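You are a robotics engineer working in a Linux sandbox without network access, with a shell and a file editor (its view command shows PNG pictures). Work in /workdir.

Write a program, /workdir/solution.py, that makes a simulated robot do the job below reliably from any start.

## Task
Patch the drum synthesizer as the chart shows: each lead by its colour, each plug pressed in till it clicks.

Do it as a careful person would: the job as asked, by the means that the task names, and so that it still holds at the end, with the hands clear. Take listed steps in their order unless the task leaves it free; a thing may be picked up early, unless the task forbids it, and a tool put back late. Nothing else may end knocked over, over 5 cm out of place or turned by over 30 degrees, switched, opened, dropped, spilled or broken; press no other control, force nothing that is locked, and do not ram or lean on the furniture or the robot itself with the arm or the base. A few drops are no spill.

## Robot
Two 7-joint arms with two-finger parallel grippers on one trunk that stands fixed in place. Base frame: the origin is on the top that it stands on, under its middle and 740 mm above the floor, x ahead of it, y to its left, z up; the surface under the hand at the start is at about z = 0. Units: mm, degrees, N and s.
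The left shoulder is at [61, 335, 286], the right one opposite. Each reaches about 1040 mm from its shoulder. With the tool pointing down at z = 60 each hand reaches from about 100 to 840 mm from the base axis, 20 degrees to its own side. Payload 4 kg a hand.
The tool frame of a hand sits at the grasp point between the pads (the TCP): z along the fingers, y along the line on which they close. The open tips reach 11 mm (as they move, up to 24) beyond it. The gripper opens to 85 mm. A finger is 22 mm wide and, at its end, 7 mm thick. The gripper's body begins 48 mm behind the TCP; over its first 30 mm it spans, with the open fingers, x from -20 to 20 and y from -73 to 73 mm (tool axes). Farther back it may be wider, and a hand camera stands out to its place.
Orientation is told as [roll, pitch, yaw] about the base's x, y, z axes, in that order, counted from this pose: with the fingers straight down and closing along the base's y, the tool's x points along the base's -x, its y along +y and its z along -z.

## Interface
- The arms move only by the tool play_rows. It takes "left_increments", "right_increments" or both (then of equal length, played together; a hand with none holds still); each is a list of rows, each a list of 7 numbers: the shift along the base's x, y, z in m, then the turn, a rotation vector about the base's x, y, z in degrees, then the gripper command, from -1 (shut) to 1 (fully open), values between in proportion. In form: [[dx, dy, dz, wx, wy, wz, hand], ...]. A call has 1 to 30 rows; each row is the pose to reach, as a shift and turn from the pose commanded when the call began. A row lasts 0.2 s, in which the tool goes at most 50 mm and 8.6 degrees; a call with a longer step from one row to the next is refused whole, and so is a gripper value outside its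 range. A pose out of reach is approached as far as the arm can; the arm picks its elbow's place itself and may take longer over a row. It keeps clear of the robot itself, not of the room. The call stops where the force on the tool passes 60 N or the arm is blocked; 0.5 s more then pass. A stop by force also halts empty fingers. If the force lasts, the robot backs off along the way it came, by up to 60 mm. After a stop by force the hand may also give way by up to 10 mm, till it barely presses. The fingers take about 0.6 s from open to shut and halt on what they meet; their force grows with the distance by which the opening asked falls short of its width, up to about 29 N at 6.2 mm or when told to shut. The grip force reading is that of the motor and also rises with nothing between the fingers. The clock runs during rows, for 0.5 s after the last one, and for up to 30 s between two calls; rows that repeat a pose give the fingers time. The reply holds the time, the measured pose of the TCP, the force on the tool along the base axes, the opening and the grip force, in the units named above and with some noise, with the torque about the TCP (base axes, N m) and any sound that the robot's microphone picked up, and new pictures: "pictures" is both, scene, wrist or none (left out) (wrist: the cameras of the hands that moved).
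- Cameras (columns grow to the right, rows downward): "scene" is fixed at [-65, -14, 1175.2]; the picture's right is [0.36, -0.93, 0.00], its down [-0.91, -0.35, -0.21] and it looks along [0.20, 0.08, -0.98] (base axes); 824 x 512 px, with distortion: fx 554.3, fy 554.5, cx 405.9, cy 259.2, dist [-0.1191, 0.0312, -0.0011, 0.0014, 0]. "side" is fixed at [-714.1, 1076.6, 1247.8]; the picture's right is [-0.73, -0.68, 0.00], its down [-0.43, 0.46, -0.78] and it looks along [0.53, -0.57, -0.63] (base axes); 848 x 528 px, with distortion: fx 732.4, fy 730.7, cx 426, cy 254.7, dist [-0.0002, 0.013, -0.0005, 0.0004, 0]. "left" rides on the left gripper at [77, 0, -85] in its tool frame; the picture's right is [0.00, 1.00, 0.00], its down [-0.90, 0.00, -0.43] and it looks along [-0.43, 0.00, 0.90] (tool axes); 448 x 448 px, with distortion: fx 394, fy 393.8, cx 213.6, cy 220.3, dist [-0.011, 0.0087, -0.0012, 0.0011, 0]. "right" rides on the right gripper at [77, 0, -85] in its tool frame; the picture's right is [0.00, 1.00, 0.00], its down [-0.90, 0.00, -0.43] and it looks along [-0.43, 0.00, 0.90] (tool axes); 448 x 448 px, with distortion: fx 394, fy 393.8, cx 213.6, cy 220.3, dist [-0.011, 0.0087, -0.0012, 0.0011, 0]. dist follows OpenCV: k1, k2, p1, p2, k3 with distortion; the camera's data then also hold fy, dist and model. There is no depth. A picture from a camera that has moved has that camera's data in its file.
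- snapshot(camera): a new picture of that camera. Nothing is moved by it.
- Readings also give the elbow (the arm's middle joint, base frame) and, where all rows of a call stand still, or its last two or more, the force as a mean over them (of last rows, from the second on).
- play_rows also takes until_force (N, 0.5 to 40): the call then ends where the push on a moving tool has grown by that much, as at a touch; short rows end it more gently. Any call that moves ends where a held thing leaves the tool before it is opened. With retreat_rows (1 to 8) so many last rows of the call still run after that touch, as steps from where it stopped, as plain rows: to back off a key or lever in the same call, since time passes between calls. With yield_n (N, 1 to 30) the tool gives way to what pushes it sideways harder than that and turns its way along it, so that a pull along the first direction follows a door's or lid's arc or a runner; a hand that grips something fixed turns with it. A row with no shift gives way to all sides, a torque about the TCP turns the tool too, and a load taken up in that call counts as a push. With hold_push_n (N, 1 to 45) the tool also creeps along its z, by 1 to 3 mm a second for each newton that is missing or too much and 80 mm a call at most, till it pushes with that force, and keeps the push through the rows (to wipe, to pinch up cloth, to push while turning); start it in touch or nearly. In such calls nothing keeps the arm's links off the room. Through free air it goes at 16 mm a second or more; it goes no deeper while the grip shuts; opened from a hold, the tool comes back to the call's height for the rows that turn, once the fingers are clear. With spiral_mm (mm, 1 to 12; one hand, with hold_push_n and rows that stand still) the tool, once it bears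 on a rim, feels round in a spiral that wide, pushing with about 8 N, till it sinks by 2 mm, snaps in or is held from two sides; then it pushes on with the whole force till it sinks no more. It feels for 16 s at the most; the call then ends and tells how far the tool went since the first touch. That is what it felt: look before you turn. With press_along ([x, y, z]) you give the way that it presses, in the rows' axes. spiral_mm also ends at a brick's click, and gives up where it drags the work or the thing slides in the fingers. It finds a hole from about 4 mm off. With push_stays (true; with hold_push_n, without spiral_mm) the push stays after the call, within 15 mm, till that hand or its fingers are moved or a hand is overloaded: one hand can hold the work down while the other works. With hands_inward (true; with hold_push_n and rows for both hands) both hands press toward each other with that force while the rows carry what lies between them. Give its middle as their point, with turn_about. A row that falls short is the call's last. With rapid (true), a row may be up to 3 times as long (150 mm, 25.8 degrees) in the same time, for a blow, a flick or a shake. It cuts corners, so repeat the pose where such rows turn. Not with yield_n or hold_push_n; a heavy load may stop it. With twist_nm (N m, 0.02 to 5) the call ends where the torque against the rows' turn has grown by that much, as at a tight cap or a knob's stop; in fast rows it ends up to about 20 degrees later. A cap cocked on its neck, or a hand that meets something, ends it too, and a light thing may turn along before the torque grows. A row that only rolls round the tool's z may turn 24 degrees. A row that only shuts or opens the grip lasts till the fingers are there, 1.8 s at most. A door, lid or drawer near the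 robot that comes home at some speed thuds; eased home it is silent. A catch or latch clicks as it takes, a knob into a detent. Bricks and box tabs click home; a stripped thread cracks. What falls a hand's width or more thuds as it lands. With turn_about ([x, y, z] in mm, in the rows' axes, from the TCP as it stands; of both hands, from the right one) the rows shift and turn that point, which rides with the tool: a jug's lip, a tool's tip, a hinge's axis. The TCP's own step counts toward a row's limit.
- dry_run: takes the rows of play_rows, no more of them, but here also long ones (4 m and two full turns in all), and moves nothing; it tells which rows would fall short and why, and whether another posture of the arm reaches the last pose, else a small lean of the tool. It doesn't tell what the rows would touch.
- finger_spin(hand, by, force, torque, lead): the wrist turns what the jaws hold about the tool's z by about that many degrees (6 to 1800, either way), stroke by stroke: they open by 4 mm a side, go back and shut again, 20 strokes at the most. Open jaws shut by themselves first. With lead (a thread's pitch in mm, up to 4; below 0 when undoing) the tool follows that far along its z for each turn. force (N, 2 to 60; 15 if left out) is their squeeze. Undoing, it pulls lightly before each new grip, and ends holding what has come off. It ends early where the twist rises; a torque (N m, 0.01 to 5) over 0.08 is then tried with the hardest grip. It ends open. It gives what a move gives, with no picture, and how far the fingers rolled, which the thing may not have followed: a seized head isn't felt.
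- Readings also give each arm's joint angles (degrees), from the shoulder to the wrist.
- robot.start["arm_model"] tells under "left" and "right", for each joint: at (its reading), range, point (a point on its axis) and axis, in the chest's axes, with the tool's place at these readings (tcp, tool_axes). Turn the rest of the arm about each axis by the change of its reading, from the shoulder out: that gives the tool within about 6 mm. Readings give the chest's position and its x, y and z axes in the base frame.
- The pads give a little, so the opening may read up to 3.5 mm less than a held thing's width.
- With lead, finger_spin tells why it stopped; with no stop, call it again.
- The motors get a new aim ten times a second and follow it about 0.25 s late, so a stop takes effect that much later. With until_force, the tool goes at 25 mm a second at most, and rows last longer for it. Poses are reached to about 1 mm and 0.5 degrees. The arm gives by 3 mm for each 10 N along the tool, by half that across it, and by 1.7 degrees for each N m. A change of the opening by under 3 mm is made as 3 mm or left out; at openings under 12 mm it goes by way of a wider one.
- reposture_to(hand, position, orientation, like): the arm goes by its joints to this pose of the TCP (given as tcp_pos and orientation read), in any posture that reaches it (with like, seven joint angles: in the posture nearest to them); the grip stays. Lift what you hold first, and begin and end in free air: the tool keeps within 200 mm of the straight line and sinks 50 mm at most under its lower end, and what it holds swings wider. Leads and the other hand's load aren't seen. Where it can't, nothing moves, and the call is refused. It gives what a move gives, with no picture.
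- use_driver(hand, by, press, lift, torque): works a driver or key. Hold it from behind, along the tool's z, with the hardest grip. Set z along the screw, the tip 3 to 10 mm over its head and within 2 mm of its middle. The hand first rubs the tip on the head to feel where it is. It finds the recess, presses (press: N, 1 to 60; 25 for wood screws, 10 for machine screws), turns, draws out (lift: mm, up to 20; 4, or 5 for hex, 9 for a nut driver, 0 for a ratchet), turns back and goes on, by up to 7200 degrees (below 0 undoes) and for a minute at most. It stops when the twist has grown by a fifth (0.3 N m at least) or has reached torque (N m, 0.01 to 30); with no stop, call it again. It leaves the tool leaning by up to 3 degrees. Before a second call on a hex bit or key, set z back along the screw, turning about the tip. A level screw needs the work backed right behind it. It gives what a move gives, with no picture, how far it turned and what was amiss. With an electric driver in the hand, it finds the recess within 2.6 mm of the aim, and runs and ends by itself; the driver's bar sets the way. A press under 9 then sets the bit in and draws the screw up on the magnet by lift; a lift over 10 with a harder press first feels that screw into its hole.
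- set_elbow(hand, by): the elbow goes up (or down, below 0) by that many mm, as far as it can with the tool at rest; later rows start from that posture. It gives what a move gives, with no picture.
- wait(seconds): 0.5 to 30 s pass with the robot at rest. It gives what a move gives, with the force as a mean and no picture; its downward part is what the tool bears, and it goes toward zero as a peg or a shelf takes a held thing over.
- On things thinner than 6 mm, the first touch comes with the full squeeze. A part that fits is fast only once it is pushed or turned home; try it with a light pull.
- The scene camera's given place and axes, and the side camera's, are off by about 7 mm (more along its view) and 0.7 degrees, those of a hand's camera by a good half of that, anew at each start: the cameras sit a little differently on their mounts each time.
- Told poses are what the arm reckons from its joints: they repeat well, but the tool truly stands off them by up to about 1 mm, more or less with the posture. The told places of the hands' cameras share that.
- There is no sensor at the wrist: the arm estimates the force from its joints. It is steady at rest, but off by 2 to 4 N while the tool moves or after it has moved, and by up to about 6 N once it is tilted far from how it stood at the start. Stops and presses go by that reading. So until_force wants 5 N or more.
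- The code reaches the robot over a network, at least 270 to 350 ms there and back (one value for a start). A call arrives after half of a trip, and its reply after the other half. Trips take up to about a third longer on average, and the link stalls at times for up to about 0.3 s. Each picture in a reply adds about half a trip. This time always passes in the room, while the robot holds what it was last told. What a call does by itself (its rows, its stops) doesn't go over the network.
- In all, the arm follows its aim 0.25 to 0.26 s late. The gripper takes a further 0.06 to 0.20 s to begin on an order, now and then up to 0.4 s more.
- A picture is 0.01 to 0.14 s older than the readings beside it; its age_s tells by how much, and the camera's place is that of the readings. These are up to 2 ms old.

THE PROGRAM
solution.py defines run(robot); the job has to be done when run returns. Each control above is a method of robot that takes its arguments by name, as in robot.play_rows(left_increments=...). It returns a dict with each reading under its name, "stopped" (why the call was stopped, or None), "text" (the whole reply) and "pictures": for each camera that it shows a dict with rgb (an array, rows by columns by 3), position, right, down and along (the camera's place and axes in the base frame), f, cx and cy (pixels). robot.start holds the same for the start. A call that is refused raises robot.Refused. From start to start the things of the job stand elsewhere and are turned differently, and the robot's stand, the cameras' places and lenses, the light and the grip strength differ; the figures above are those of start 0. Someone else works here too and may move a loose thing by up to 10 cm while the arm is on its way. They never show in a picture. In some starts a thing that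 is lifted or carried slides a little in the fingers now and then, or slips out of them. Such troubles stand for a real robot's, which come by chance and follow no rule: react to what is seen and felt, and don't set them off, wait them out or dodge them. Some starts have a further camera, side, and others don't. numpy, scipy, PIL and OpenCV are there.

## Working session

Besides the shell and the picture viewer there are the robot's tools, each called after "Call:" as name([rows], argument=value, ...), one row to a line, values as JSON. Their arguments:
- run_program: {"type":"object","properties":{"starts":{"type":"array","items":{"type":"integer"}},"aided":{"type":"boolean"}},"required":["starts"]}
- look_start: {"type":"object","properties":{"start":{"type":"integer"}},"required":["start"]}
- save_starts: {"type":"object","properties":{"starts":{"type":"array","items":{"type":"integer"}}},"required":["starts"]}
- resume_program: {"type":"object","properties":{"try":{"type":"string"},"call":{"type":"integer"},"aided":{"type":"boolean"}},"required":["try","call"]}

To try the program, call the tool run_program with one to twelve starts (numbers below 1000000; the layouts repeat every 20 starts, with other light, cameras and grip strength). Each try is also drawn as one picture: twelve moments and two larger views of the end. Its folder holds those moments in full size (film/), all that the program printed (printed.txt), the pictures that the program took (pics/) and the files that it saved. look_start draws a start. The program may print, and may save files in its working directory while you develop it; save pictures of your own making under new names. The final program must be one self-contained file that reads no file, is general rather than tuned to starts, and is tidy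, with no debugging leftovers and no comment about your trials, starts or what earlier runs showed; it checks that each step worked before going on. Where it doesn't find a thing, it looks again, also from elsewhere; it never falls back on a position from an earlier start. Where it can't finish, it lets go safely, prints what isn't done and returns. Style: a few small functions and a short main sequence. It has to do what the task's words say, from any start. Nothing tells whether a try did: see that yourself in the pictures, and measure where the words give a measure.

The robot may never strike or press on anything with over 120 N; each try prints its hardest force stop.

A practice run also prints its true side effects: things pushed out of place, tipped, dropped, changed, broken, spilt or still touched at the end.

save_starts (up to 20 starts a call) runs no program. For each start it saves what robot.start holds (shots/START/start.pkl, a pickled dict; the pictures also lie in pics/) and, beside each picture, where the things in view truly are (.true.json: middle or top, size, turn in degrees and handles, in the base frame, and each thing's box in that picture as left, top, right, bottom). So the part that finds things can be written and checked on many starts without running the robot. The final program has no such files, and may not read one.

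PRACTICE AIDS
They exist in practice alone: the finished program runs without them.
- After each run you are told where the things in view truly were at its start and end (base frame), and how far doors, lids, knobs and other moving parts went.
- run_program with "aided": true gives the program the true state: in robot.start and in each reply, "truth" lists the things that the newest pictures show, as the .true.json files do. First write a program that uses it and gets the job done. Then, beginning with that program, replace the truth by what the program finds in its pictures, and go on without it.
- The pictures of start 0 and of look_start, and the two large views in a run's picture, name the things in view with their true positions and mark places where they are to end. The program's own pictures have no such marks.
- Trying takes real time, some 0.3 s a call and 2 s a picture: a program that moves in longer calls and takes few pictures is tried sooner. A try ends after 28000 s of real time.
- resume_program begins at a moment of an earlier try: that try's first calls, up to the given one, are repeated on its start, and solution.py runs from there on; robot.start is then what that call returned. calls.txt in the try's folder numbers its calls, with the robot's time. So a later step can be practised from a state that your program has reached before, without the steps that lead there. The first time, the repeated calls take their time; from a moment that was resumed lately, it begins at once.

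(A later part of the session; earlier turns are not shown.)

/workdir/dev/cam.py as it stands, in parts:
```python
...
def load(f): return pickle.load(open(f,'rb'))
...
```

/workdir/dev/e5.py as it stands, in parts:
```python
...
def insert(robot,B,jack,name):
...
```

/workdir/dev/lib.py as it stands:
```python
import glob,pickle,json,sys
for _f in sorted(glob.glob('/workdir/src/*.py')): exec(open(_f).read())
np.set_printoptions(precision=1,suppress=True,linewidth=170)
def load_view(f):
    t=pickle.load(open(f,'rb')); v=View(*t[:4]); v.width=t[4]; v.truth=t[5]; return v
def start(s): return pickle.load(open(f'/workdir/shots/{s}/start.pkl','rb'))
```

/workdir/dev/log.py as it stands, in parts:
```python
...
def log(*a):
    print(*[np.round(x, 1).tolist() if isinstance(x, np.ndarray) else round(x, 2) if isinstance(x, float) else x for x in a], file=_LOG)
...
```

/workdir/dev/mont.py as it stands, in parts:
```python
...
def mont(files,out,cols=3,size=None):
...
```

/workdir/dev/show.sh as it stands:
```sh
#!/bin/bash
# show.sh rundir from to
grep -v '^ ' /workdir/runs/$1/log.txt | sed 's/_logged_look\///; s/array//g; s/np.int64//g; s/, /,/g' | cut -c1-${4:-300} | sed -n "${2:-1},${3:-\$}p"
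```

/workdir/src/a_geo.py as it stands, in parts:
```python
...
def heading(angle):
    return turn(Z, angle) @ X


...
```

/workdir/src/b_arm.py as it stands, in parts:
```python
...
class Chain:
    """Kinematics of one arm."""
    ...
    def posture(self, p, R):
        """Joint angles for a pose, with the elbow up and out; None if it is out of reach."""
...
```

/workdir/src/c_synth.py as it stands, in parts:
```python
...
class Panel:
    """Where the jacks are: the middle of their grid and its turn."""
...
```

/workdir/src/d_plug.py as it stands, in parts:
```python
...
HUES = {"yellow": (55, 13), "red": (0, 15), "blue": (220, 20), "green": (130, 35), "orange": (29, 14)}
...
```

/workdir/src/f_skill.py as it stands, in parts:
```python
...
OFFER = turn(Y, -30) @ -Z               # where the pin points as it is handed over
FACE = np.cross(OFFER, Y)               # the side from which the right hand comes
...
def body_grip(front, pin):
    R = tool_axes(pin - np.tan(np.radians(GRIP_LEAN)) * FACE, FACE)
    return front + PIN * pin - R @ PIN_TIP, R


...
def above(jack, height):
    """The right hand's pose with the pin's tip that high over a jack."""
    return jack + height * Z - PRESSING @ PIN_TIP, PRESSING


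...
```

```bash
cd /workdir
for s in 2 3 4; do echo == $s; grep -h -E "^(SEAT|SPIRAL|TROUBLE|GRASP|REFUSED|PANEL|HANG)" runs/012_start$s/log.txt | sed 's/, /,/g' | cut -c1-170; done
```

```text
== 2
GRASP [307.4,-107.8,6.0] [0.0,1.0,0.0] (True,-1,0,0,0)
TROUBLE yellow the offered plug was not seen
HANG [375.6,-72.2,199.1] [1.5,0.4,0.1]
TROUBLE yellow the left hand missed the hanging pin
HANG [375.7,-73.4,199.4] [1.5,1.6,1.1]
PANEL 12 [0.6,1.9,0.0] -0.43 [0.1,0.4,0.0] -0.01
SPIRAL [0.8,0.2,-15.2] snap
SEAT yellow 5 7 [-0.6,0.4,0.0] [0.8,0.2,-15.2] True
TROUBLE yellow the right arm fell short: None
TROUBLE yellow the right arm fell short: None
TROUBLE yellow the right arm fell short: None
== 3
GRASP [302.3,-210.8,6.0] [0.1,1.0,0.0] (True,-1,0,0,0)
HANG [370.9,-77.2,194.6] [7.3,0.5,2.5]
PANEL 12 [-3.0,-0.3,0.0] -0.52 [-0.4,-0.2,0.0] 0.01
SPIRAL [-2.2,0.2,-15.2] snap
SEAT yellow 5 7 [-0.1,-0.3,0.0] [-2.3,0.2,-15.2] True
SPIRAL [-1.6,-0.2,-15.7] snap
SEAT yellow 0 4 [-0.1,-0.1,0.0] [-1.6,-0.2,-15.7] True
GRASP [158.3,-216.2,6.0] [-0.4,0.9,0.0] (True,-1,0,0,0)
HANG [371.3,-79.9,192.8] [-5.8,4.8,4.3]
PANEL 10 [1.9,-1.0,0.0] 1.47 [0.3,0.1,0.0] 0.03
SPIRAL [-0.9,-0.1,-16.2] snap
SEAT red 8 5 [-0.6,-0.2,0.0] [-0.9,-0.1,-16.2] True
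SPIRAL [-1.7,-0.4,-11.9] None
SEAT red 1 2 [-0.3,0.1,0.0] [-1.5,-0.4,-13.8] True
GRASP [283.8,374.4,6.0] [-0.1,-1.0,0.0] (True,-1,0,-8,0)
HANG [370.3,-79.6,203.0] [0.1,4.4,2.3]
PANEL 8 [-1.7,-1.4,0.0] -0.57 [-0.5,-0.1,0.0] -0.01
SPIRAL [-0.5,-0.0,-16.0] snap
SEAT blue 9 4 [-0.2,-0.2,0.0] [-0.5,-0.0,-16.0] True
SPIRAL [-2.5,-0.2,-16.8] snap
SEAT blue 2 3 [0.4,-0.1,0.0] [-2.5,-0.1,-16.8] True
GRASP [183.9,360.3,6.0] [-0.2,-1.0,0.0] (False,1,30,-10,0)
GRASP [336.5,444.7,6.0] [-0.2,-1.0,0.0] (True,-1,0,0,0)
HANG [375.0,-83.9,202.9] [-3.0,9.6,4.5]
PANEL 6 [1.4,-2.2,0.0] 1.45 [0.5,-0.1,0.0] 0.04
SPIRAL [-1.2,0.3,-16.2] snap
SEAT green 6 5 [-0.5,-0.2,0.0] [-1.2,0.2,-16.2] True
TROUBLE green the jacks are not where they were
TROUBLE green the jacks are not where they were
TROUBLE green the jacks are not where they were
TROUBLE green the jacks are not where they were
SPIRAL [-1.6,-0.1,-14.2] snap
SEAT green 3 2 [-0.4,-0.2,0.0] [-1.5,-0.1,-14.2] True
GRASP [281.6,-209.8,6.0] [0.1,1.0,0.0] (True,-1,0,0,0)
HANG [365.4,-69.7,204.1] [-1.4,-5.0,-2.1]
PANEL 4 [2.6,-2.4,0.0] 1.41 [0.2,0.1,0.0] -0.01
SPIRAL [-1.8,-0.3,-16.4] snap
SEAT orange 10 2 [-0.2,-0.0,0.0] [-1.8,-0.3,-16.5] True
SPIRAL [-1.3,-0.2,-14.4] snap
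SEAT orange 7 3 [-0.4,0.0,0.0] [-1.3,-0.3,-14.4] True
== 4
GRASP [306.4,-282.6,6.0] [-0.1,1.0,0.0] (True,-1,0,0,0)
HANG [372.0,-79.0,192.8] [0.1,7.6,3.2]
PANEL 12 [-6.2,-0.6,0.0] -0.23 [-0.2,0.3,0.0] -0.0
SPIRAL [0.9,0.1,-14.1] snap
SEAT yellow 5 6 [-1.7,-0.3,0.0] [0.9,0.1,-14.1] True
SPIRAL [-1.2,0.1,-14.5] snap
SEAT yellow 0 3 [-1.5,-0.3,0.0] [-1.2,0.1,-14.5] True
GRASP [205.2,-255.9,6.0] [-0.1,1.0,0.0] (True,-1,0,0,0)
HANG [374.8,-64.0,202.1] [0.1,5.4,-0.1]
TROUBLE red the left hand missed the hanging pin
HANG [375.3,-65.5,201.8] [0.7,-0.5,-0.2]
PANEL 10 [1.0,-1.0,0.0] 1.77 [0.1,0.3,0.0] 0.06
SPIRAL [-0.4,0.0,-12.0] snap
SEAT red 8 5 [-1.9,-0.2,0.0] [-0.4,0.1,-11.9] True
SPIRAL [-0.6,-0.4,-12.7] snap
SEAT red 1 3 [-1.2,-0.2,0.0] [-0.6,-0.3,-12.7] True
GRASP [264.6,322.0,6.0] [-0.1,-1.0,0.0] (False,1,0,-10,0)
GRASP [345.4,428.8,6.0] [0.1,-1.0,0.0] (True,-1,0,0,0)
HANG [376.4,-77.8,203.3] [0.1,-4.3,-2.2]
PANEL 8 [-2.9,-0.3,0.0] -0.3 [-0.2,-0.2,0.0] 0.01
SPIRAL [-0.7,0.1,-12.6] snap
SEAT blue 9 4 [-1.5,-0.1,0.0] [-0.7,0.0,-12.7] True
SPIRAL [0.5,0.1,-14.1] snap
SEAT blue 2 3 [-1.8,-0.5,0.0] [0.5,0.2,-14.1] True
GRASP [192.2,266.5,6.0] [0.0,-1.0,0.0] (False,-1,30,0,0)
GRASP [344.8,417.2,6.0] [0.6,-0.8,0.0] (True,-1,0,0,0)
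HANG [377.5,-78.4,204.3] [0.2,-1.2,-0.6]
PANEL 5 [4.1,0.6,0.0] -0.3 [0.6,0.1,0.0] -0.07
SPIRAL [0.8,0.2,-14.2] snap
SEAT green 6 4 [-2.0,-0.3,0.0] [0.8,0.2,-14.2] True
TROUBLE green the jacks are not where they were
TROUBLE green the jacks are not where they were
TROUBLE green the jacks are not where they were
TROUBLE green the jacks are not where they were
TROUBLE green the jacks are not where they were
```

```bash
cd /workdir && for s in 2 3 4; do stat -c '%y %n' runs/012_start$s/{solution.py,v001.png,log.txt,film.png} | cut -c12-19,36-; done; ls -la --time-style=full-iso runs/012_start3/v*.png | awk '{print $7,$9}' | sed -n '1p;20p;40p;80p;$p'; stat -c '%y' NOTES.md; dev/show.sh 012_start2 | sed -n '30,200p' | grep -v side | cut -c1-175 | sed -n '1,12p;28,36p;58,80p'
```

```text
05:15:50 runs/012_start2/solution.py
05:15:52 runs/012_start2/v001.png
05:21:01 runs/012_start2/log.txt
00:00:00 runs/012_start2/film.png
05:15:50 runs/012_start3/solution.py
05:15:52 runs/012_start3/v001.png
05:48:26 runs/012_start3/log.txt
00:00:00 runs/012_start3/film.png
05:15:50 runs/012_start4/solution.py
05:15:52 runs/012_start4/v001.png
05:40:39 runs/012_start4/log.txt
00:00:00 runs/012_start4/film.png
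05:15:52.204047023 runs/012_start3/v001.png
05:19:54.348058599 runs/012_start3/v070.png
05:26:34.128077711 runs/012_start3/v175.png
05:39:08.216113761 runs/012_start3/v376.png
05:48:23.680140316 runs/012_start3/v491.png
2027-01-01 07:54:38.797596383 +0000
29 t79 next_step/lift_lead/move l p[390.1,-78.9,389.6] F[-1,0,-2] w3.1 q[34,36,-41,48,23,102,26]
30 t84 next_step/lift_lead/move l p[401.9,-24.0,388.6] F[0,2,-4] w3.1 q[-39,78,-98,122,-7,6,113]
31 t86 next_step/lift_lead/move r p[489.3,-179.7,479.8] F[3,-1,0] w85.0 q[-10,12,-46,68,19,89,-33]
32 t87 next_step/hand_over/move r p[489.5,-179.9,497.0] F[2,1,-1] w31.5 q[-9,13,-46,64,20,92,-32]
33 t89 next_step/hand_over/move r p[436.9,-41.1,507.0] F[0,-1,0] w31.5 q[19,20,-46,53,30,102,-54]
34 t91 hand_over/look r p[436.9,-41.2,507.0] F[1,-1,-1] w31.5 q[19,20,-46,54,30,102,-54]
TROUBLE yellow the offered plug was not seen
37 t95 lift_lead/park/travel r p[540.0,-379.8,449.8] F[1,1,1] w31.5 q[-24,30,-42,46,21,110,-6]
38 t96 next_step/lift_lead/move l p[402.2,-23.9,389.9] F[0,2,-3] w3.1 q[-39,78,-99,122,-7,6,113]
39 t98 next_step/lift_lead/move l p[401.7,-22.8,388.8] F[0,2,-2] w3.1 q[-39,78,-98,122,-7,6,113]
40 t100 next_step/lift_lead/move r p[489.7,-179.9,480.3] F[2,0,0] w31.5 q[-9,12,-45,67,18,89,-32]
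41 t101 next_step/hand_over/move r p[489.9,-180.4,496.9] F[1,-1,-2] w31.5 q[-10,13,-47,63,20,92,-32]
57 t127 next_step/catch_other_end/move l p[393.8,-5.5,185.9] F[0,3,-2] w33.9 q[-43,103,-77,124,-5,7,113]
58 t128 catch_other_end/look l p[393.8,-5.2,185.9] F[0,4,-2] w33.9 q[-43,103,-77,124,-5,7,113]
59 t130 next_step/catch_other_end/move l p[358.8,-5.0,185.9] F[0,1,-2] w33.9 q[-44,105,-76,130,-4,1,114]
60 t131 catch_other_end/look l p[358.6,-4.9,185.9] F[0,1,-2] w33.9 q[-44,105,-76,130,-4,1,114]
HANG [375.6,-72.2,199.1] [1.5,0.4,0.1]
61 t132 next_step/catch_other_end/move l p[374.6,-20.7,186.0] F[0,3,-2] w33.9 q[-40,105,-78,127,-4,2,113]
62 t134 next_step/catch_other_end/move l p[376.6,-54.1,186.3] F[-1,1,-3] w33.9 q[-35,106,-79,126,-3,-3,112]
63 t136 next_step/catch_other_end/grip l p[376.5,-54.0,186.2] F[-1,1,-3] w0.0 q[-35,106,-79,126,-3,-3,112]
64 t138 next_step/catch_other_end/grip l p[376.5,-54.0,186.2] F[-1,0,-2] w33.9 q[-35,106,-79,126,-3,-3,112]
85 t171 patch_lead/next_step/bring_over l p[306.1,332.7,188.5] F[-1,1,-2] w3.5 q[-96,101,-80,113,13,72,125] r p[192.3,195.4,202.0] F[-1,0,0] w11.9 q[49,46,-43,70,18,75,-87]
86 t172 next_step/plug_in/move r p[192.8,195.3,181.9] F[0,1,1] w11.9 q[49,47,-42,72,18,73,-87]
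87 t174 next_step/plug_in/move r p[192.1,195.0,137.8] F[-1,0,1] w11.9 q[49,50,-42,75,21,67,-88]
88 t175 plug_in/look r p[192.1,195.1,138.0] F[-1,0,1] w11.9 q[49,50,-42,75,20,67,-88]
89 t177 next_step/plug_in/move r p[191.8,195.6,104.2] F[0,1,1] w11.9 q[49,52,-40,77,21,63,-88]
90 t178 next_step/plug_in/move r p[191.8,195.9,96.7] F[0,1,2] w11.9 q[49,53,-40,78,22,61,-88]
91 t180 plug_in/look r p[191.9,195.9,96.8] F[0,2,1] w11.9 q[49,53,-40,78,22,61,-88]
SPIRAL [0.8,0.2,-15.2] snap
93 t187 next_step/plug_in/press_home r p[193.0,195.8,77.2] F[0,1,2] w11.9 q[49,54,-38,78,21,60,-87] stopped in row 8 (right hand): the force on the tool changed by as much as 
SEAT yellow 5 7 [-0.6,0.4,0.0] [0.8,0.2,-15.2] True
94 t189 next_step/plug_in/grip r p[193.0,195.8,77.2] F[0,1,1] w25.5 q[49,54,-38,78,21,60,-87]
95 t191 patch_lead/next_step/plug_in r p[208.1,195.9,117.2] F[-1,1,0] w25.5 q[48,52,-39,75,19,65,-85]
96 t192 plug_in/look r p[208.0,196.0,117.4] F[-1,1,0] w25.5 q[48,52,-39,75,19,65,-85]
97 t194 patch_lead/next_step/plug_in r p[237.7,195.6,217.6] F[0,2,0] w25.5 q[46,47,-41,63,17,81,-81]
98 t196 next_step/hand_over/move r p[238.0,195.7,297.5] F[-1,1,0] w31.5 q[49,44,-41,52,15,93,-80]
99 t198 next_step/hand_over/move r p[333.9,307.1,305.1] F[0,-1,0] w31.5 q[73,63,-22,4,37,108,-69]
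TROUBLE yellow the right arm fell short: None
102 t200 next_step/hand_over/move r p[334.3,306.9,305.5] F[1,-1,1] w31.5 q[73,63,-22,4,37,107,-69]
103 t201 next_step/hand_over/move r p[336.0,309.6,306.1] F[2,0,0] w31.5 q[73,64,-19,2,36,108,-68]
TROUBLE yellow the right arm fell short: None
106 t203 next_step/hand_over/move r p[336.3,309.4,305.9] F[2,0,0] w31.5 q[73,64,-19,2,36,108,-68]
107 t204 next_step/hand_over/move r p[336.8,310.5,304.5] F[1,0,1] w31.5 q[73,64,-18,4,35,107,-68]
TROUBLE yellow the right arm fell short: None
```

```bash
cd /workdir
cat > dev/tr.py <<'EOF'
# views just before each TROUBLE line (first of each kind in a row)
import sys,re
sys.path.insert(0,'/workdir/dev'); from mont import mont
fs=[]
for run in sys.argv[2:]:
    last=None; prev=None
    for l in open(f'/workdir/runs/{run}/log.txt'):
        if re.match(r'\d+ t\d+ \S*look ',l): last=int(l.split()[0])
        if l.startswith('TROUBLE') and re.search(sys.argv[1],l):
            if l!=prev: fs.append(f'/workdir/runs/{run}/v%03d.png'%last); print(run,last,l.strip())
            prev=l
mont(fs,'/workdir/w/a.png',min(4,len(fs)),448)
EOF
python3 dev/tr.py 'jacks|offered|hanging' 012_start2 012_start3 012_start4
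cat > dev/t10.py <<'EOF'
exec(open('/workdir/dev/lib.py').read())
for run,ns in (('012_start2',(54,56,58,60,68,70,72,74)),('012_start4',range(130,165))):
  for n in ns:
    try: v=load_view(f'/workdir/runs/{run}/v%03d.pkl'%n)
    except: continue
    print(run,n,[(t['name'][:3],t['centre'],t.get('tilt')) for t in v.truth if 'plug' in t['name'] and 120<t['centre'][2]<300])
EOF
python3 dev/t10.py
```

```text
012_start2 34 TROUBLE yellow the offered plug was not seen
012_start2 60 TROUBLE yellow the left hand missed the hanging pin
012_start3 371 TROUBLE green the jacks are not where they were
012_start4 141 TROUBLE red the left hand missed the hanging pin
012_start4 413 TROUBLE green the jacks are not where they were
012_start2 54 [('yel', [376.0, -79.0, 207.0], 4)]
012_start2 56 [('yel', [376.0, -79.0, 207.0], 4)]
012_start2 58 [('yel', [375.0, -78.0, 207.0], 4)]
012_start2 60 [('yel', [375.0, -78.0, 207.0], 4)]
012_start4 135 [('red', [372.0, -72.0, 212.0], 3)]
012_start4 137 [('red', [376.0, -66.0, 212.0], 3)]
012_start4 139 [('red', [373.0, -61.0, 212.0], 3)]
012_start4 141 [('red', [376.0, -74.0, 212.0], 4)]
012_start4 152 [('red', [375.0, -68.0, 212.0], 3)]
012_start4 154 [('red', [375.0, -68.0, 212.0], 3)]
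012_start4 156 [('red', [375.0, -68.0, 212.0], 3)]
012_start4 158 [('red', [375.0, -68.0, 212.0], 3)]
012_start4 164 []
```

View /workdir/w/a.png

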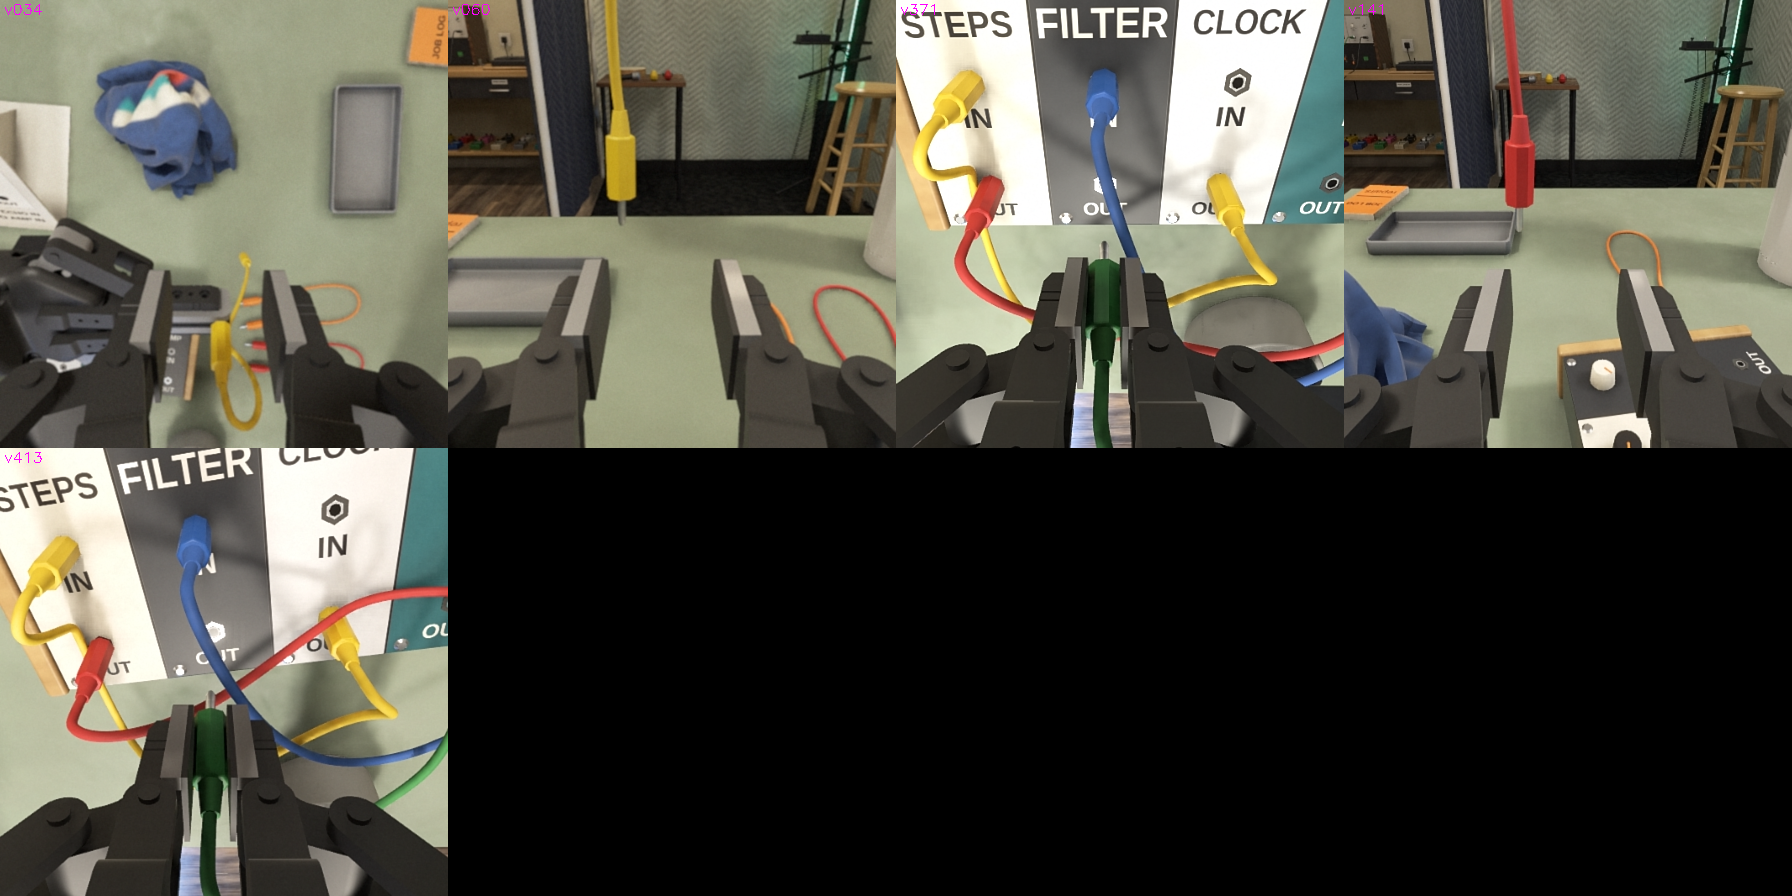

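```bash
cd /workdir && sed -n 1,14p dev/t8.py | cut -c1-220; cat > dev/t11.py <<'EOF'
exec(open('/workdir/dev/lib.py').read())
def panel_of(s):
    T={}
    for f in glob.glob(f'/workdir/shots/{s}/pics/*.true.json'):
        d=json.load(open(f)); d=d if isinstance(d,list) else [v for v in d.values() if isinstance(v,list)][0]
        for t in d:
            if 'synth' in t['name']: T=t
    if not T: return None
    yaw=T['yaw']+90; return Panel(np.array(T['centre'])-22*heading(yaw),yaw)
if __name__=='__main__':
  for s in range(20):
    P=panel_of(s)
    if P is None: print(s,None); continue
    c=Chain(start(s),'right')
    def ext(p,R): return int(np.linalg.norm(p-310*R[:,2]-c.point[1]))
    def ok(p,R): return ext(p,R)*(1 if c.posture(p,R) is not None else -1)
    j=P.jacks
    print(s,j[0],round(P.yaw),'j0',[ok(*above(j[0],h)) for h in (0,45,90,130)],'j5 high',ok(*above(j[5]+70*X,250)))
  for y in (100,150,200,250):
    p,R=body_grip(np.array([300,y,200]),OFFER); print(y,ok(p-45*R[:,2]+75*FACE,R),ok(p,R))
EOF
python3 dev/t11.py
```

```text
exec(open('/workdir/dev/t5.py').read())
import time
class R: pass
for s in range(20):
    r=R(); r.start=start(s); b=Bench(r); b.panel=Panel([210,3000],0); out=[]
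    for col in ('blue','green'):
        T=[t for t in truth(s) if t['name'].startswith(col)]
        if len(T)<2: continue
        a=unit(np.subtract(T[0]['centre'],T[1]['centre'])); d=np.cross(Z,a); d*=-np.sign(d[1]*T[0]['centre'][1])
        t0=time.time()
        try: pl,st=plan_grasp(b,[(np.array(t['centre'])-2*d,d) for t in T]); out.append('%s:%s%s%.0s'%(col[0],'','' if st==(True,-1,0,0,0) else [int(x) for x in st],time.time()-t0))
        except Trouble: out.append(col+' FAIL')
    print(s,*out)
0 None
1 None
2 None
3 None
4 None
5 None
6 None
7 None
8 None
9 None
10 None
11 None
12 None
13 None
14 None
15 None
16 None
17 None
18 None
19 NoneTraceback (most recent call last):
  File "/workdir/dev/t11.py", line 20, in <module>
    p,R=body_grip(np.array([300,y,200]),OFFER); print(y,ok(p-45*R[:,2]+75*FACE,R),ok(p,R))
                                                        ^^
NameError: name 'ok' is not defined
```

```bash
cd /workdir && sed -n 1,8p dev/t5.py | cut -c1-260; python3 - <<'EOF'
import json,glob
for s in range(20):
    N=set()
    for f in glob.glob(f'/workdir/shots/{s}/pics/*.true.json'):
        d=json.load(open(f)); d=d if isinstance(d,list) else [v for v in d.values() if isinstance(v,list)][0]
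        N|={t['name'] for t in d}
    if s<3: print(s,N)
EOF
```

```text
exec(open('/workdir/dev/lib.py').read())
S=[0,5,22,44,66,110,131,159]
def old(s,n,h,mount=np.zeros(6)):
    p,l=pickle.load(open(f'runs/006_start{s}/{n}.pkl','rb'))
    return View(p,np.array(l[h+'_tcp_pos']),Rotation.from_euler('xyz',l[h+'_orientation'],degrees=True).as_matrix()@TOOL_DOWN,mount)
class FA: width=85.2
def mount(s,h='left'):
    a=FA(); calibrate(a,[old(s,n,h) for n in (('chart','lleft','lright') if h=='left' else ('R0','R1','R2'))]); return a.mount
0 {'green patch lead', 'red patch lead', 'patch chart', 'orange patch plug', 'yellow patch lead', 'yellow patch plug', 'blue patch lead', 'blue patch plug', 'green patch plug', 'red patch plug', 'orange patch lead'}
1 {'green patch lead', 'red patch lead', 'patch chart', 'orange patch plug', 'yellow patch lead', 'yellow patch plug', 'blue patch lead', 'blue patch plug', 'green patch plug', 'red patch plug', 'orange patch lead'}
2 {'green patch lead', 'red patch lead', 'patch chart', 'orange patch plug', 'yellow patch lead', 'yellow patch plug', 'blue patch lead', 'blue patch plug', 'green patch plug', 'red patch plug', 'orange patch lead'}
```

```bash
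cd /workdir && cat > dev/t11.py <<'EOF'
exec(open('/workdir/dev/lib.py').read())
ys=[]
for s in range(20):
    T={}
    for f in glob.glob(f'/workdir/shots/{s}/pics/*.true.json'):
        d=json.load(open(f)); d=d if isinstance(d,list) else [v for v in d.values() if isinstance(v,list)][0]
        for t in d: T.setdefault(t['name'],t)
    ys.append((s,*[int(x) for x in T['patch chart']['centre'][:2]],int(T['patch chart']['yaw']+90)))
print(ys)
c=Chain(start(2),'right'); print(c.point[1],c.low,c.high, np.linalg.norm(c.point[3]-c.point[1]),np.linalg.norm(c.point[5]-c.point[3]))
def ext(p,R): return int(np.linalg.norm(p-310*R[:,2]-c.point[1]))
def ok(p,R): return ext(p,R)*(1 if c.posture(p,R) is not None else -1)
for j in ((310,296),(223,317),(260,315),(260,350),(260,400)):
    j=np.array([*j,50.]); print(j,[ok(*above(j,h)) for h in (-14,45,90,130)],ok(*above(j+70*X-110*Y,250)))
for y in (100,150,200,250):
  for x in (300,340):
    p,R=body_grip(np.array([x,y,200]),OFFER); print(x,y,ok(p-45*R[:,2]+75*FACE,R),ok(p,R))
EOF
python3 dev/t11.py
```

```text
Traceback (most recent call last):
  File "/workdir/dev/t11.py", line 8, in <module>
    ys.append((s,*[int(x) for x in T['patch chart']['centre'][:2]],int(T['patch chart']['yaw']+90)))
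                                   ~^^^^^^^^^^^^^^^
KeyError: 'patch chart'
```

```bash
cd /workdir && sed -i "s/^    ys.append/    if 'patch chart' in T: ys.append/" dev/t11.py && python3 dev/t11.py
```

```text
[(0, 528, 327, -1), (1, 510, 294, 1), (2, 506, 399, -5), (3, 506, 274, 1), (4, 503, 221, -1), (5, 484, 394, 3), (6, 547, 388, 2), (7, 537, 308, -5), (8, 516, 314, 2), (10, 548, 276, 10), (11, 539, 273, -10), (12, 515, 321, -1), (13, 556, 295, 6), (17, 545, 289, 9), (19, 522, 340, 10)]
[  63.9 -333.7  285.7] [-175. -126. -175.    2. -175. -117. -175.] [175. 126. 175. 145. 175. 117. 175.] 420.8027209988072 314.438626762044
[310. 296.  50.] [710, 721, 732, -744] -740
[223. 317.  50.] [696, 706, 718, 730] 714
[260. 315.  50.] [707, 717, 728, -740] -729
[260. 350.  50.] [-739, -749, -760, -771] -755
[260. 400.  50.] [-786, -795, -805, -816] -794
300 100 566 510
340 100 580 522
300 150 605 553
340 150 619 564
300 200 646 598
340 200 658 608
300 250 688 643
340 250 699 652
```

```bash
cd /workdir && cat > dev/slide.py <<'EOF'
exec(open('/workdir/dev/lib.py').read())
import re
for run in sys.argv[1:]:
    print(run); R=[];H=[]; last={}
    for l in open(f'/workdir/runs/{run}/log.txt'):
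        m=re.match(r'(\d+) t\d+ (\S*)look ([lr])',l)
        if not m: continue
        n=int(m[1]); v=load_view(f'/workdir/runs/{run}/v%03d.pkl'%n)
        if not v.truth: continue
        P=[t for t in v.truth if 'plug' in t['name']]
        if m[3]=='r' and 10<v.width<14 and P:
            t=min(P,key=lambda t:np.linalg.norm(t['centre']-v.tcp)); o=(t['centre']-v.tcp)@v.R
            if np.linalg.norm(o)<60: R.append('%d:%.0f,%.0f/%s'%(n,o[0],o[2],t.get('tilt')))
        for t in v.truth:
            if 'lead' in t['name'] or 'plug' in t['name']: continue
            c=np.array(t['centre'][:2])
            if t['name'] in last and np.linalg.norm(c-last[t['name']])>3: print('  moved',n,t['name'],last[t['name']],c)
            last[t['name']]=c
        for col in HUES:
            c=sorted([t['centre'] for t in P if t['name'].startswith(col)])
            if len(c)==2:
                c=np.array(c)
                if c[:,2].max()<15:
                    if col in last and np.abs(np.sort(c,0)-np.sort(last[col],0)).max()>10: print('  moved',n,m[2],col,last[col][:,:2].ravel(),c[:,:2].ravel())
                    last[col]=c
    print('  in right:',*R)
EOF
python3 dev/slide.py 010_start0 010_start1 012_start2 012_start3 012_start4
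```

```text
010_start0
  in right: 77:-2,19/1 82:-2,19/0 85:-3,19/0 105:-1,19/0 108:-0,19/1 157:-2,18/0 162:-2,17/0 165:-2,18/0 185:-2,18/0 188:-1,17/1 240:-2,18/0 245:-1,18/0 248:-2,19/0 268:-1,18/0 271:-1,18/0
010_start1
  moved 112 hand_over/_logged_look/ orange [ 235. -207.  275. -207.] [ 260. -213.  280. -207.]
  moved 281 patch chart [510. 294.] [595. 301.]
  moved 312 look_from/_logged_look/ green [146. 349. 185. 353.] [256. 474. 338. 443.]
  in right: 55:-1,17/0 60:-2,18/0 63:-1,18/0 83:-2,17/1 86:-2,18/1 144:-2,17/0 149:-1,17/0 152:-1,17/0 172:-2,19/1 175:-2,19/1 227:-1,18/0 232:-1,18/0 235:-1,17/0 255:-1,19/1 258:-1,18/1 352:-2,18/1 357:-2,19/0 360:-1,19/1 380:-2,19/1 383:-2,19/0
012_start2
  in right: 83:-3,18/0 88:-3,17/0 91:-2,18/0
012_start3
  moved 120 hand_over/_logged_look/ orange [ 235. -207.  275. -207.] [ 264. -215.  284. -207.]
  moved 300 look_from/_logged_look/ green [144. 369. 183. 361.] [235. 464. 336. 445.]
  in right: 57:-1,17/0 62:-1,17/1 65:-1,16/1 86:-2,17/0 89:-1,17/0 143:-2,16/0 148:-2,16/0 151:-2,16/0 172:-2,17/3 175:-1,17/3 232:-2,17/0 237:-2,17/0 240:-1,17/0 261:-1,17/1 264:-1,17/0 342:-2,16/1 347:-1,16/1 350:-1,16/1 371:-2,17/4 376:-1,17/4 381:-2,17/4 386:-2,17/4 391:-3,17/4 394:-2,17/4 448:-1,17/0 453:-2,16/0 456:-1,17/0 477:-1,16/1 480:-2,17/0
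012_start4
  moved 234 look_from/_logged_look/ blue [224. 323. 264. 319.] [263. 406. 345. 426.]
  moved 342 look_from/_logged_look/ green [152. 262. 192. 264.] [219. 364. 346. 415.]
  in right: 61:-1,18/0 66:-2,18/0 69:-1,18/0 90:-1,17/1 93:-1,18/0 164:-2,19/2 169:-1,20/5 172:-1,21/5 193:-1,17/3 196:-1,17/3 274:-1,19/2 279:-1,19/2 282:-1,19/5 303:-1,18/0 306:-1,18/0 384:-2,18/0 389:-2,19/0 392:-2,19/0 413:-1,18/3 418:-2,19/3 423:-2,19/2 428:-2,18/2 433:-1,18/2
```

```bash
cd /workdir && python3 - <<'EOF'
import re
for run in ('012_start3','012_start4'):
    L=open(f'runs/{run}/log.txt').read().split('\n')
    for i,l in enumerate(L):
        if l.startswith('SPIRAL'):
            t=lambda s:int(re.match(r'\d+ t(\d+)',s)[1])
            print(run[-1],L[i-1].split()[0],t(L[i-1])-t(L[i-2]),l[7:],re.search(r'F\[.*?\]',L[i-1])[0],L[i-1].split('):')[-1][:75],'|',re.search(r'row \d+',L[i+1])[0],L[i+2].split('] [')[-1])
EOF
grep -n "^19[0-9] " runs/012_start4/calls.txt | tr '\n' ';'
```

```text
3 66 5 [-2.2, 0.2, -15.2] snap F[-1, 1, 2]  it sank and bears again, or is held from two sides; the commanded pose is  | row 7 -2.3, 0.2, -15.2] True
3 90 5 [-1.6, -0.2, -15.7] snap F[0, 1, 1]  it sank and bears again, or is held from two sides; the commanded pose is  | row 8 -1.6, -0.2, -15.7] True
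3 152 5 [-0.9, -0.1, -16.2] snap F[-1, 0, 2]  it sank and bears again, or is held from two sides; the commanded pose is  | row 6 -0.9, -0.1, -16.2] True
3 176 5 [-1.7, -0.4, -11.9] None F[1, -1, 4]  it sank and bears again, or is held from two sides; the commanded pose is  | row 14 -1.5, -0.4, -13.8] True
3 241 5 [-0.5, -0.0, -16.0] snap F[0, 0, 2]  it sank and bears again, or is held from two sides; the commanded pose is  | row 6 -0.5, -0.0, -16.0] True
3 265 6 [-2.5, -0.2, -16.8] snap F[1, 0, 2]  it sank and bears again, or is held from two sides; the commanded pose is  | row 7 -2.5, -0.1, -16.8] True
3 351 5 [-1.2, 0.3, -16.2] snap F[0, 1, 3]  it sank and bears again, or is held from two sides; the commanded pose is  | row 7 -1.2, 0.2, -16.2] True
3 395 5 [-1.6, -0.1, -14.2] snap F[-1, 0, 1]  it sank and bears again, or is held from two sides; the commanded pose is  | row 7 -1.5, -0.1, -14.2] True
3 457 5 [-1.8, -0.3, -16.4] snap F[-1, -1, 4]  it sank and bears again, or is held from two sides; the commanded pose is  | row 6 -1.8, -0.3, -16.5] True
3 481 4 [-1.3, -0.2, -14.4] snap F[-1, 0, 3]  it sank and bears again, or is held from two sides; the commanded pose is  | row 6 -1.3, -0.3, -14.4] True
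4 70 5 [0.9, 0.1, -14.1] snap F[-1, 0, 0]  it sank and bears again, or is held from two sides; the commanded pose is  | row 7 0.9, 0.1, -14.1] True
4 94 5 [-1.2, 0.1, -14.5] snap F[0, 0, 0]  it sank and bears again, or is held from two sides; the commanded pose is  | row 8 -1.2, 0.1, -14.5] True
4 173 4 [-0.4, 0.0, -12.0] snap F[-1, 1, 0]  it sank and bears again, or is held from two sides; the commanded pose is  | row 6 -0.4, 0.1, -11.9] True
4 197 5 [-0.6, -0.4, -12.7] snap F[-1, -1, 4]  it sank and bears again, or is held from two sides; the commanded pose is  | row 8 -0.6, -0.3, -12.7] True
4 283 5 [-0.7, 0.1, -12.6] snap F[-2, 0, 0]  it sank and bears again, or is held from two sides; the commanded pose is  | row 6 -0.7, 0.0, -12.7] True
4 307 4 [0.5, 0.1, -14.1] snap F[-2, 0, -1]  it sank and bears again, or is held from two sides; the commanded pose is  | row 7 0.5, 0.2, -14.1] True
4 393 4 [0.8, 0.2, -14.2] snap F[-1, 0, 1]  it sank and bears again, or is held from two sides; the commanded pose is  | row 6 0.8, 0.2, -14.2] True
190:190 370.8 s reposture_to;191:191 373.0 s play_rows;192:192 374.3 s play_rows;193:193 375.5 s play_rows;194:194 377.6 s play_rows;195:195 379.2 s play_rows;196:196 380.4 s play_rows;197:197 385.1 s play_rows;198:198 387.5 s play_rows;199:199 389.9 s play_rows;
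```

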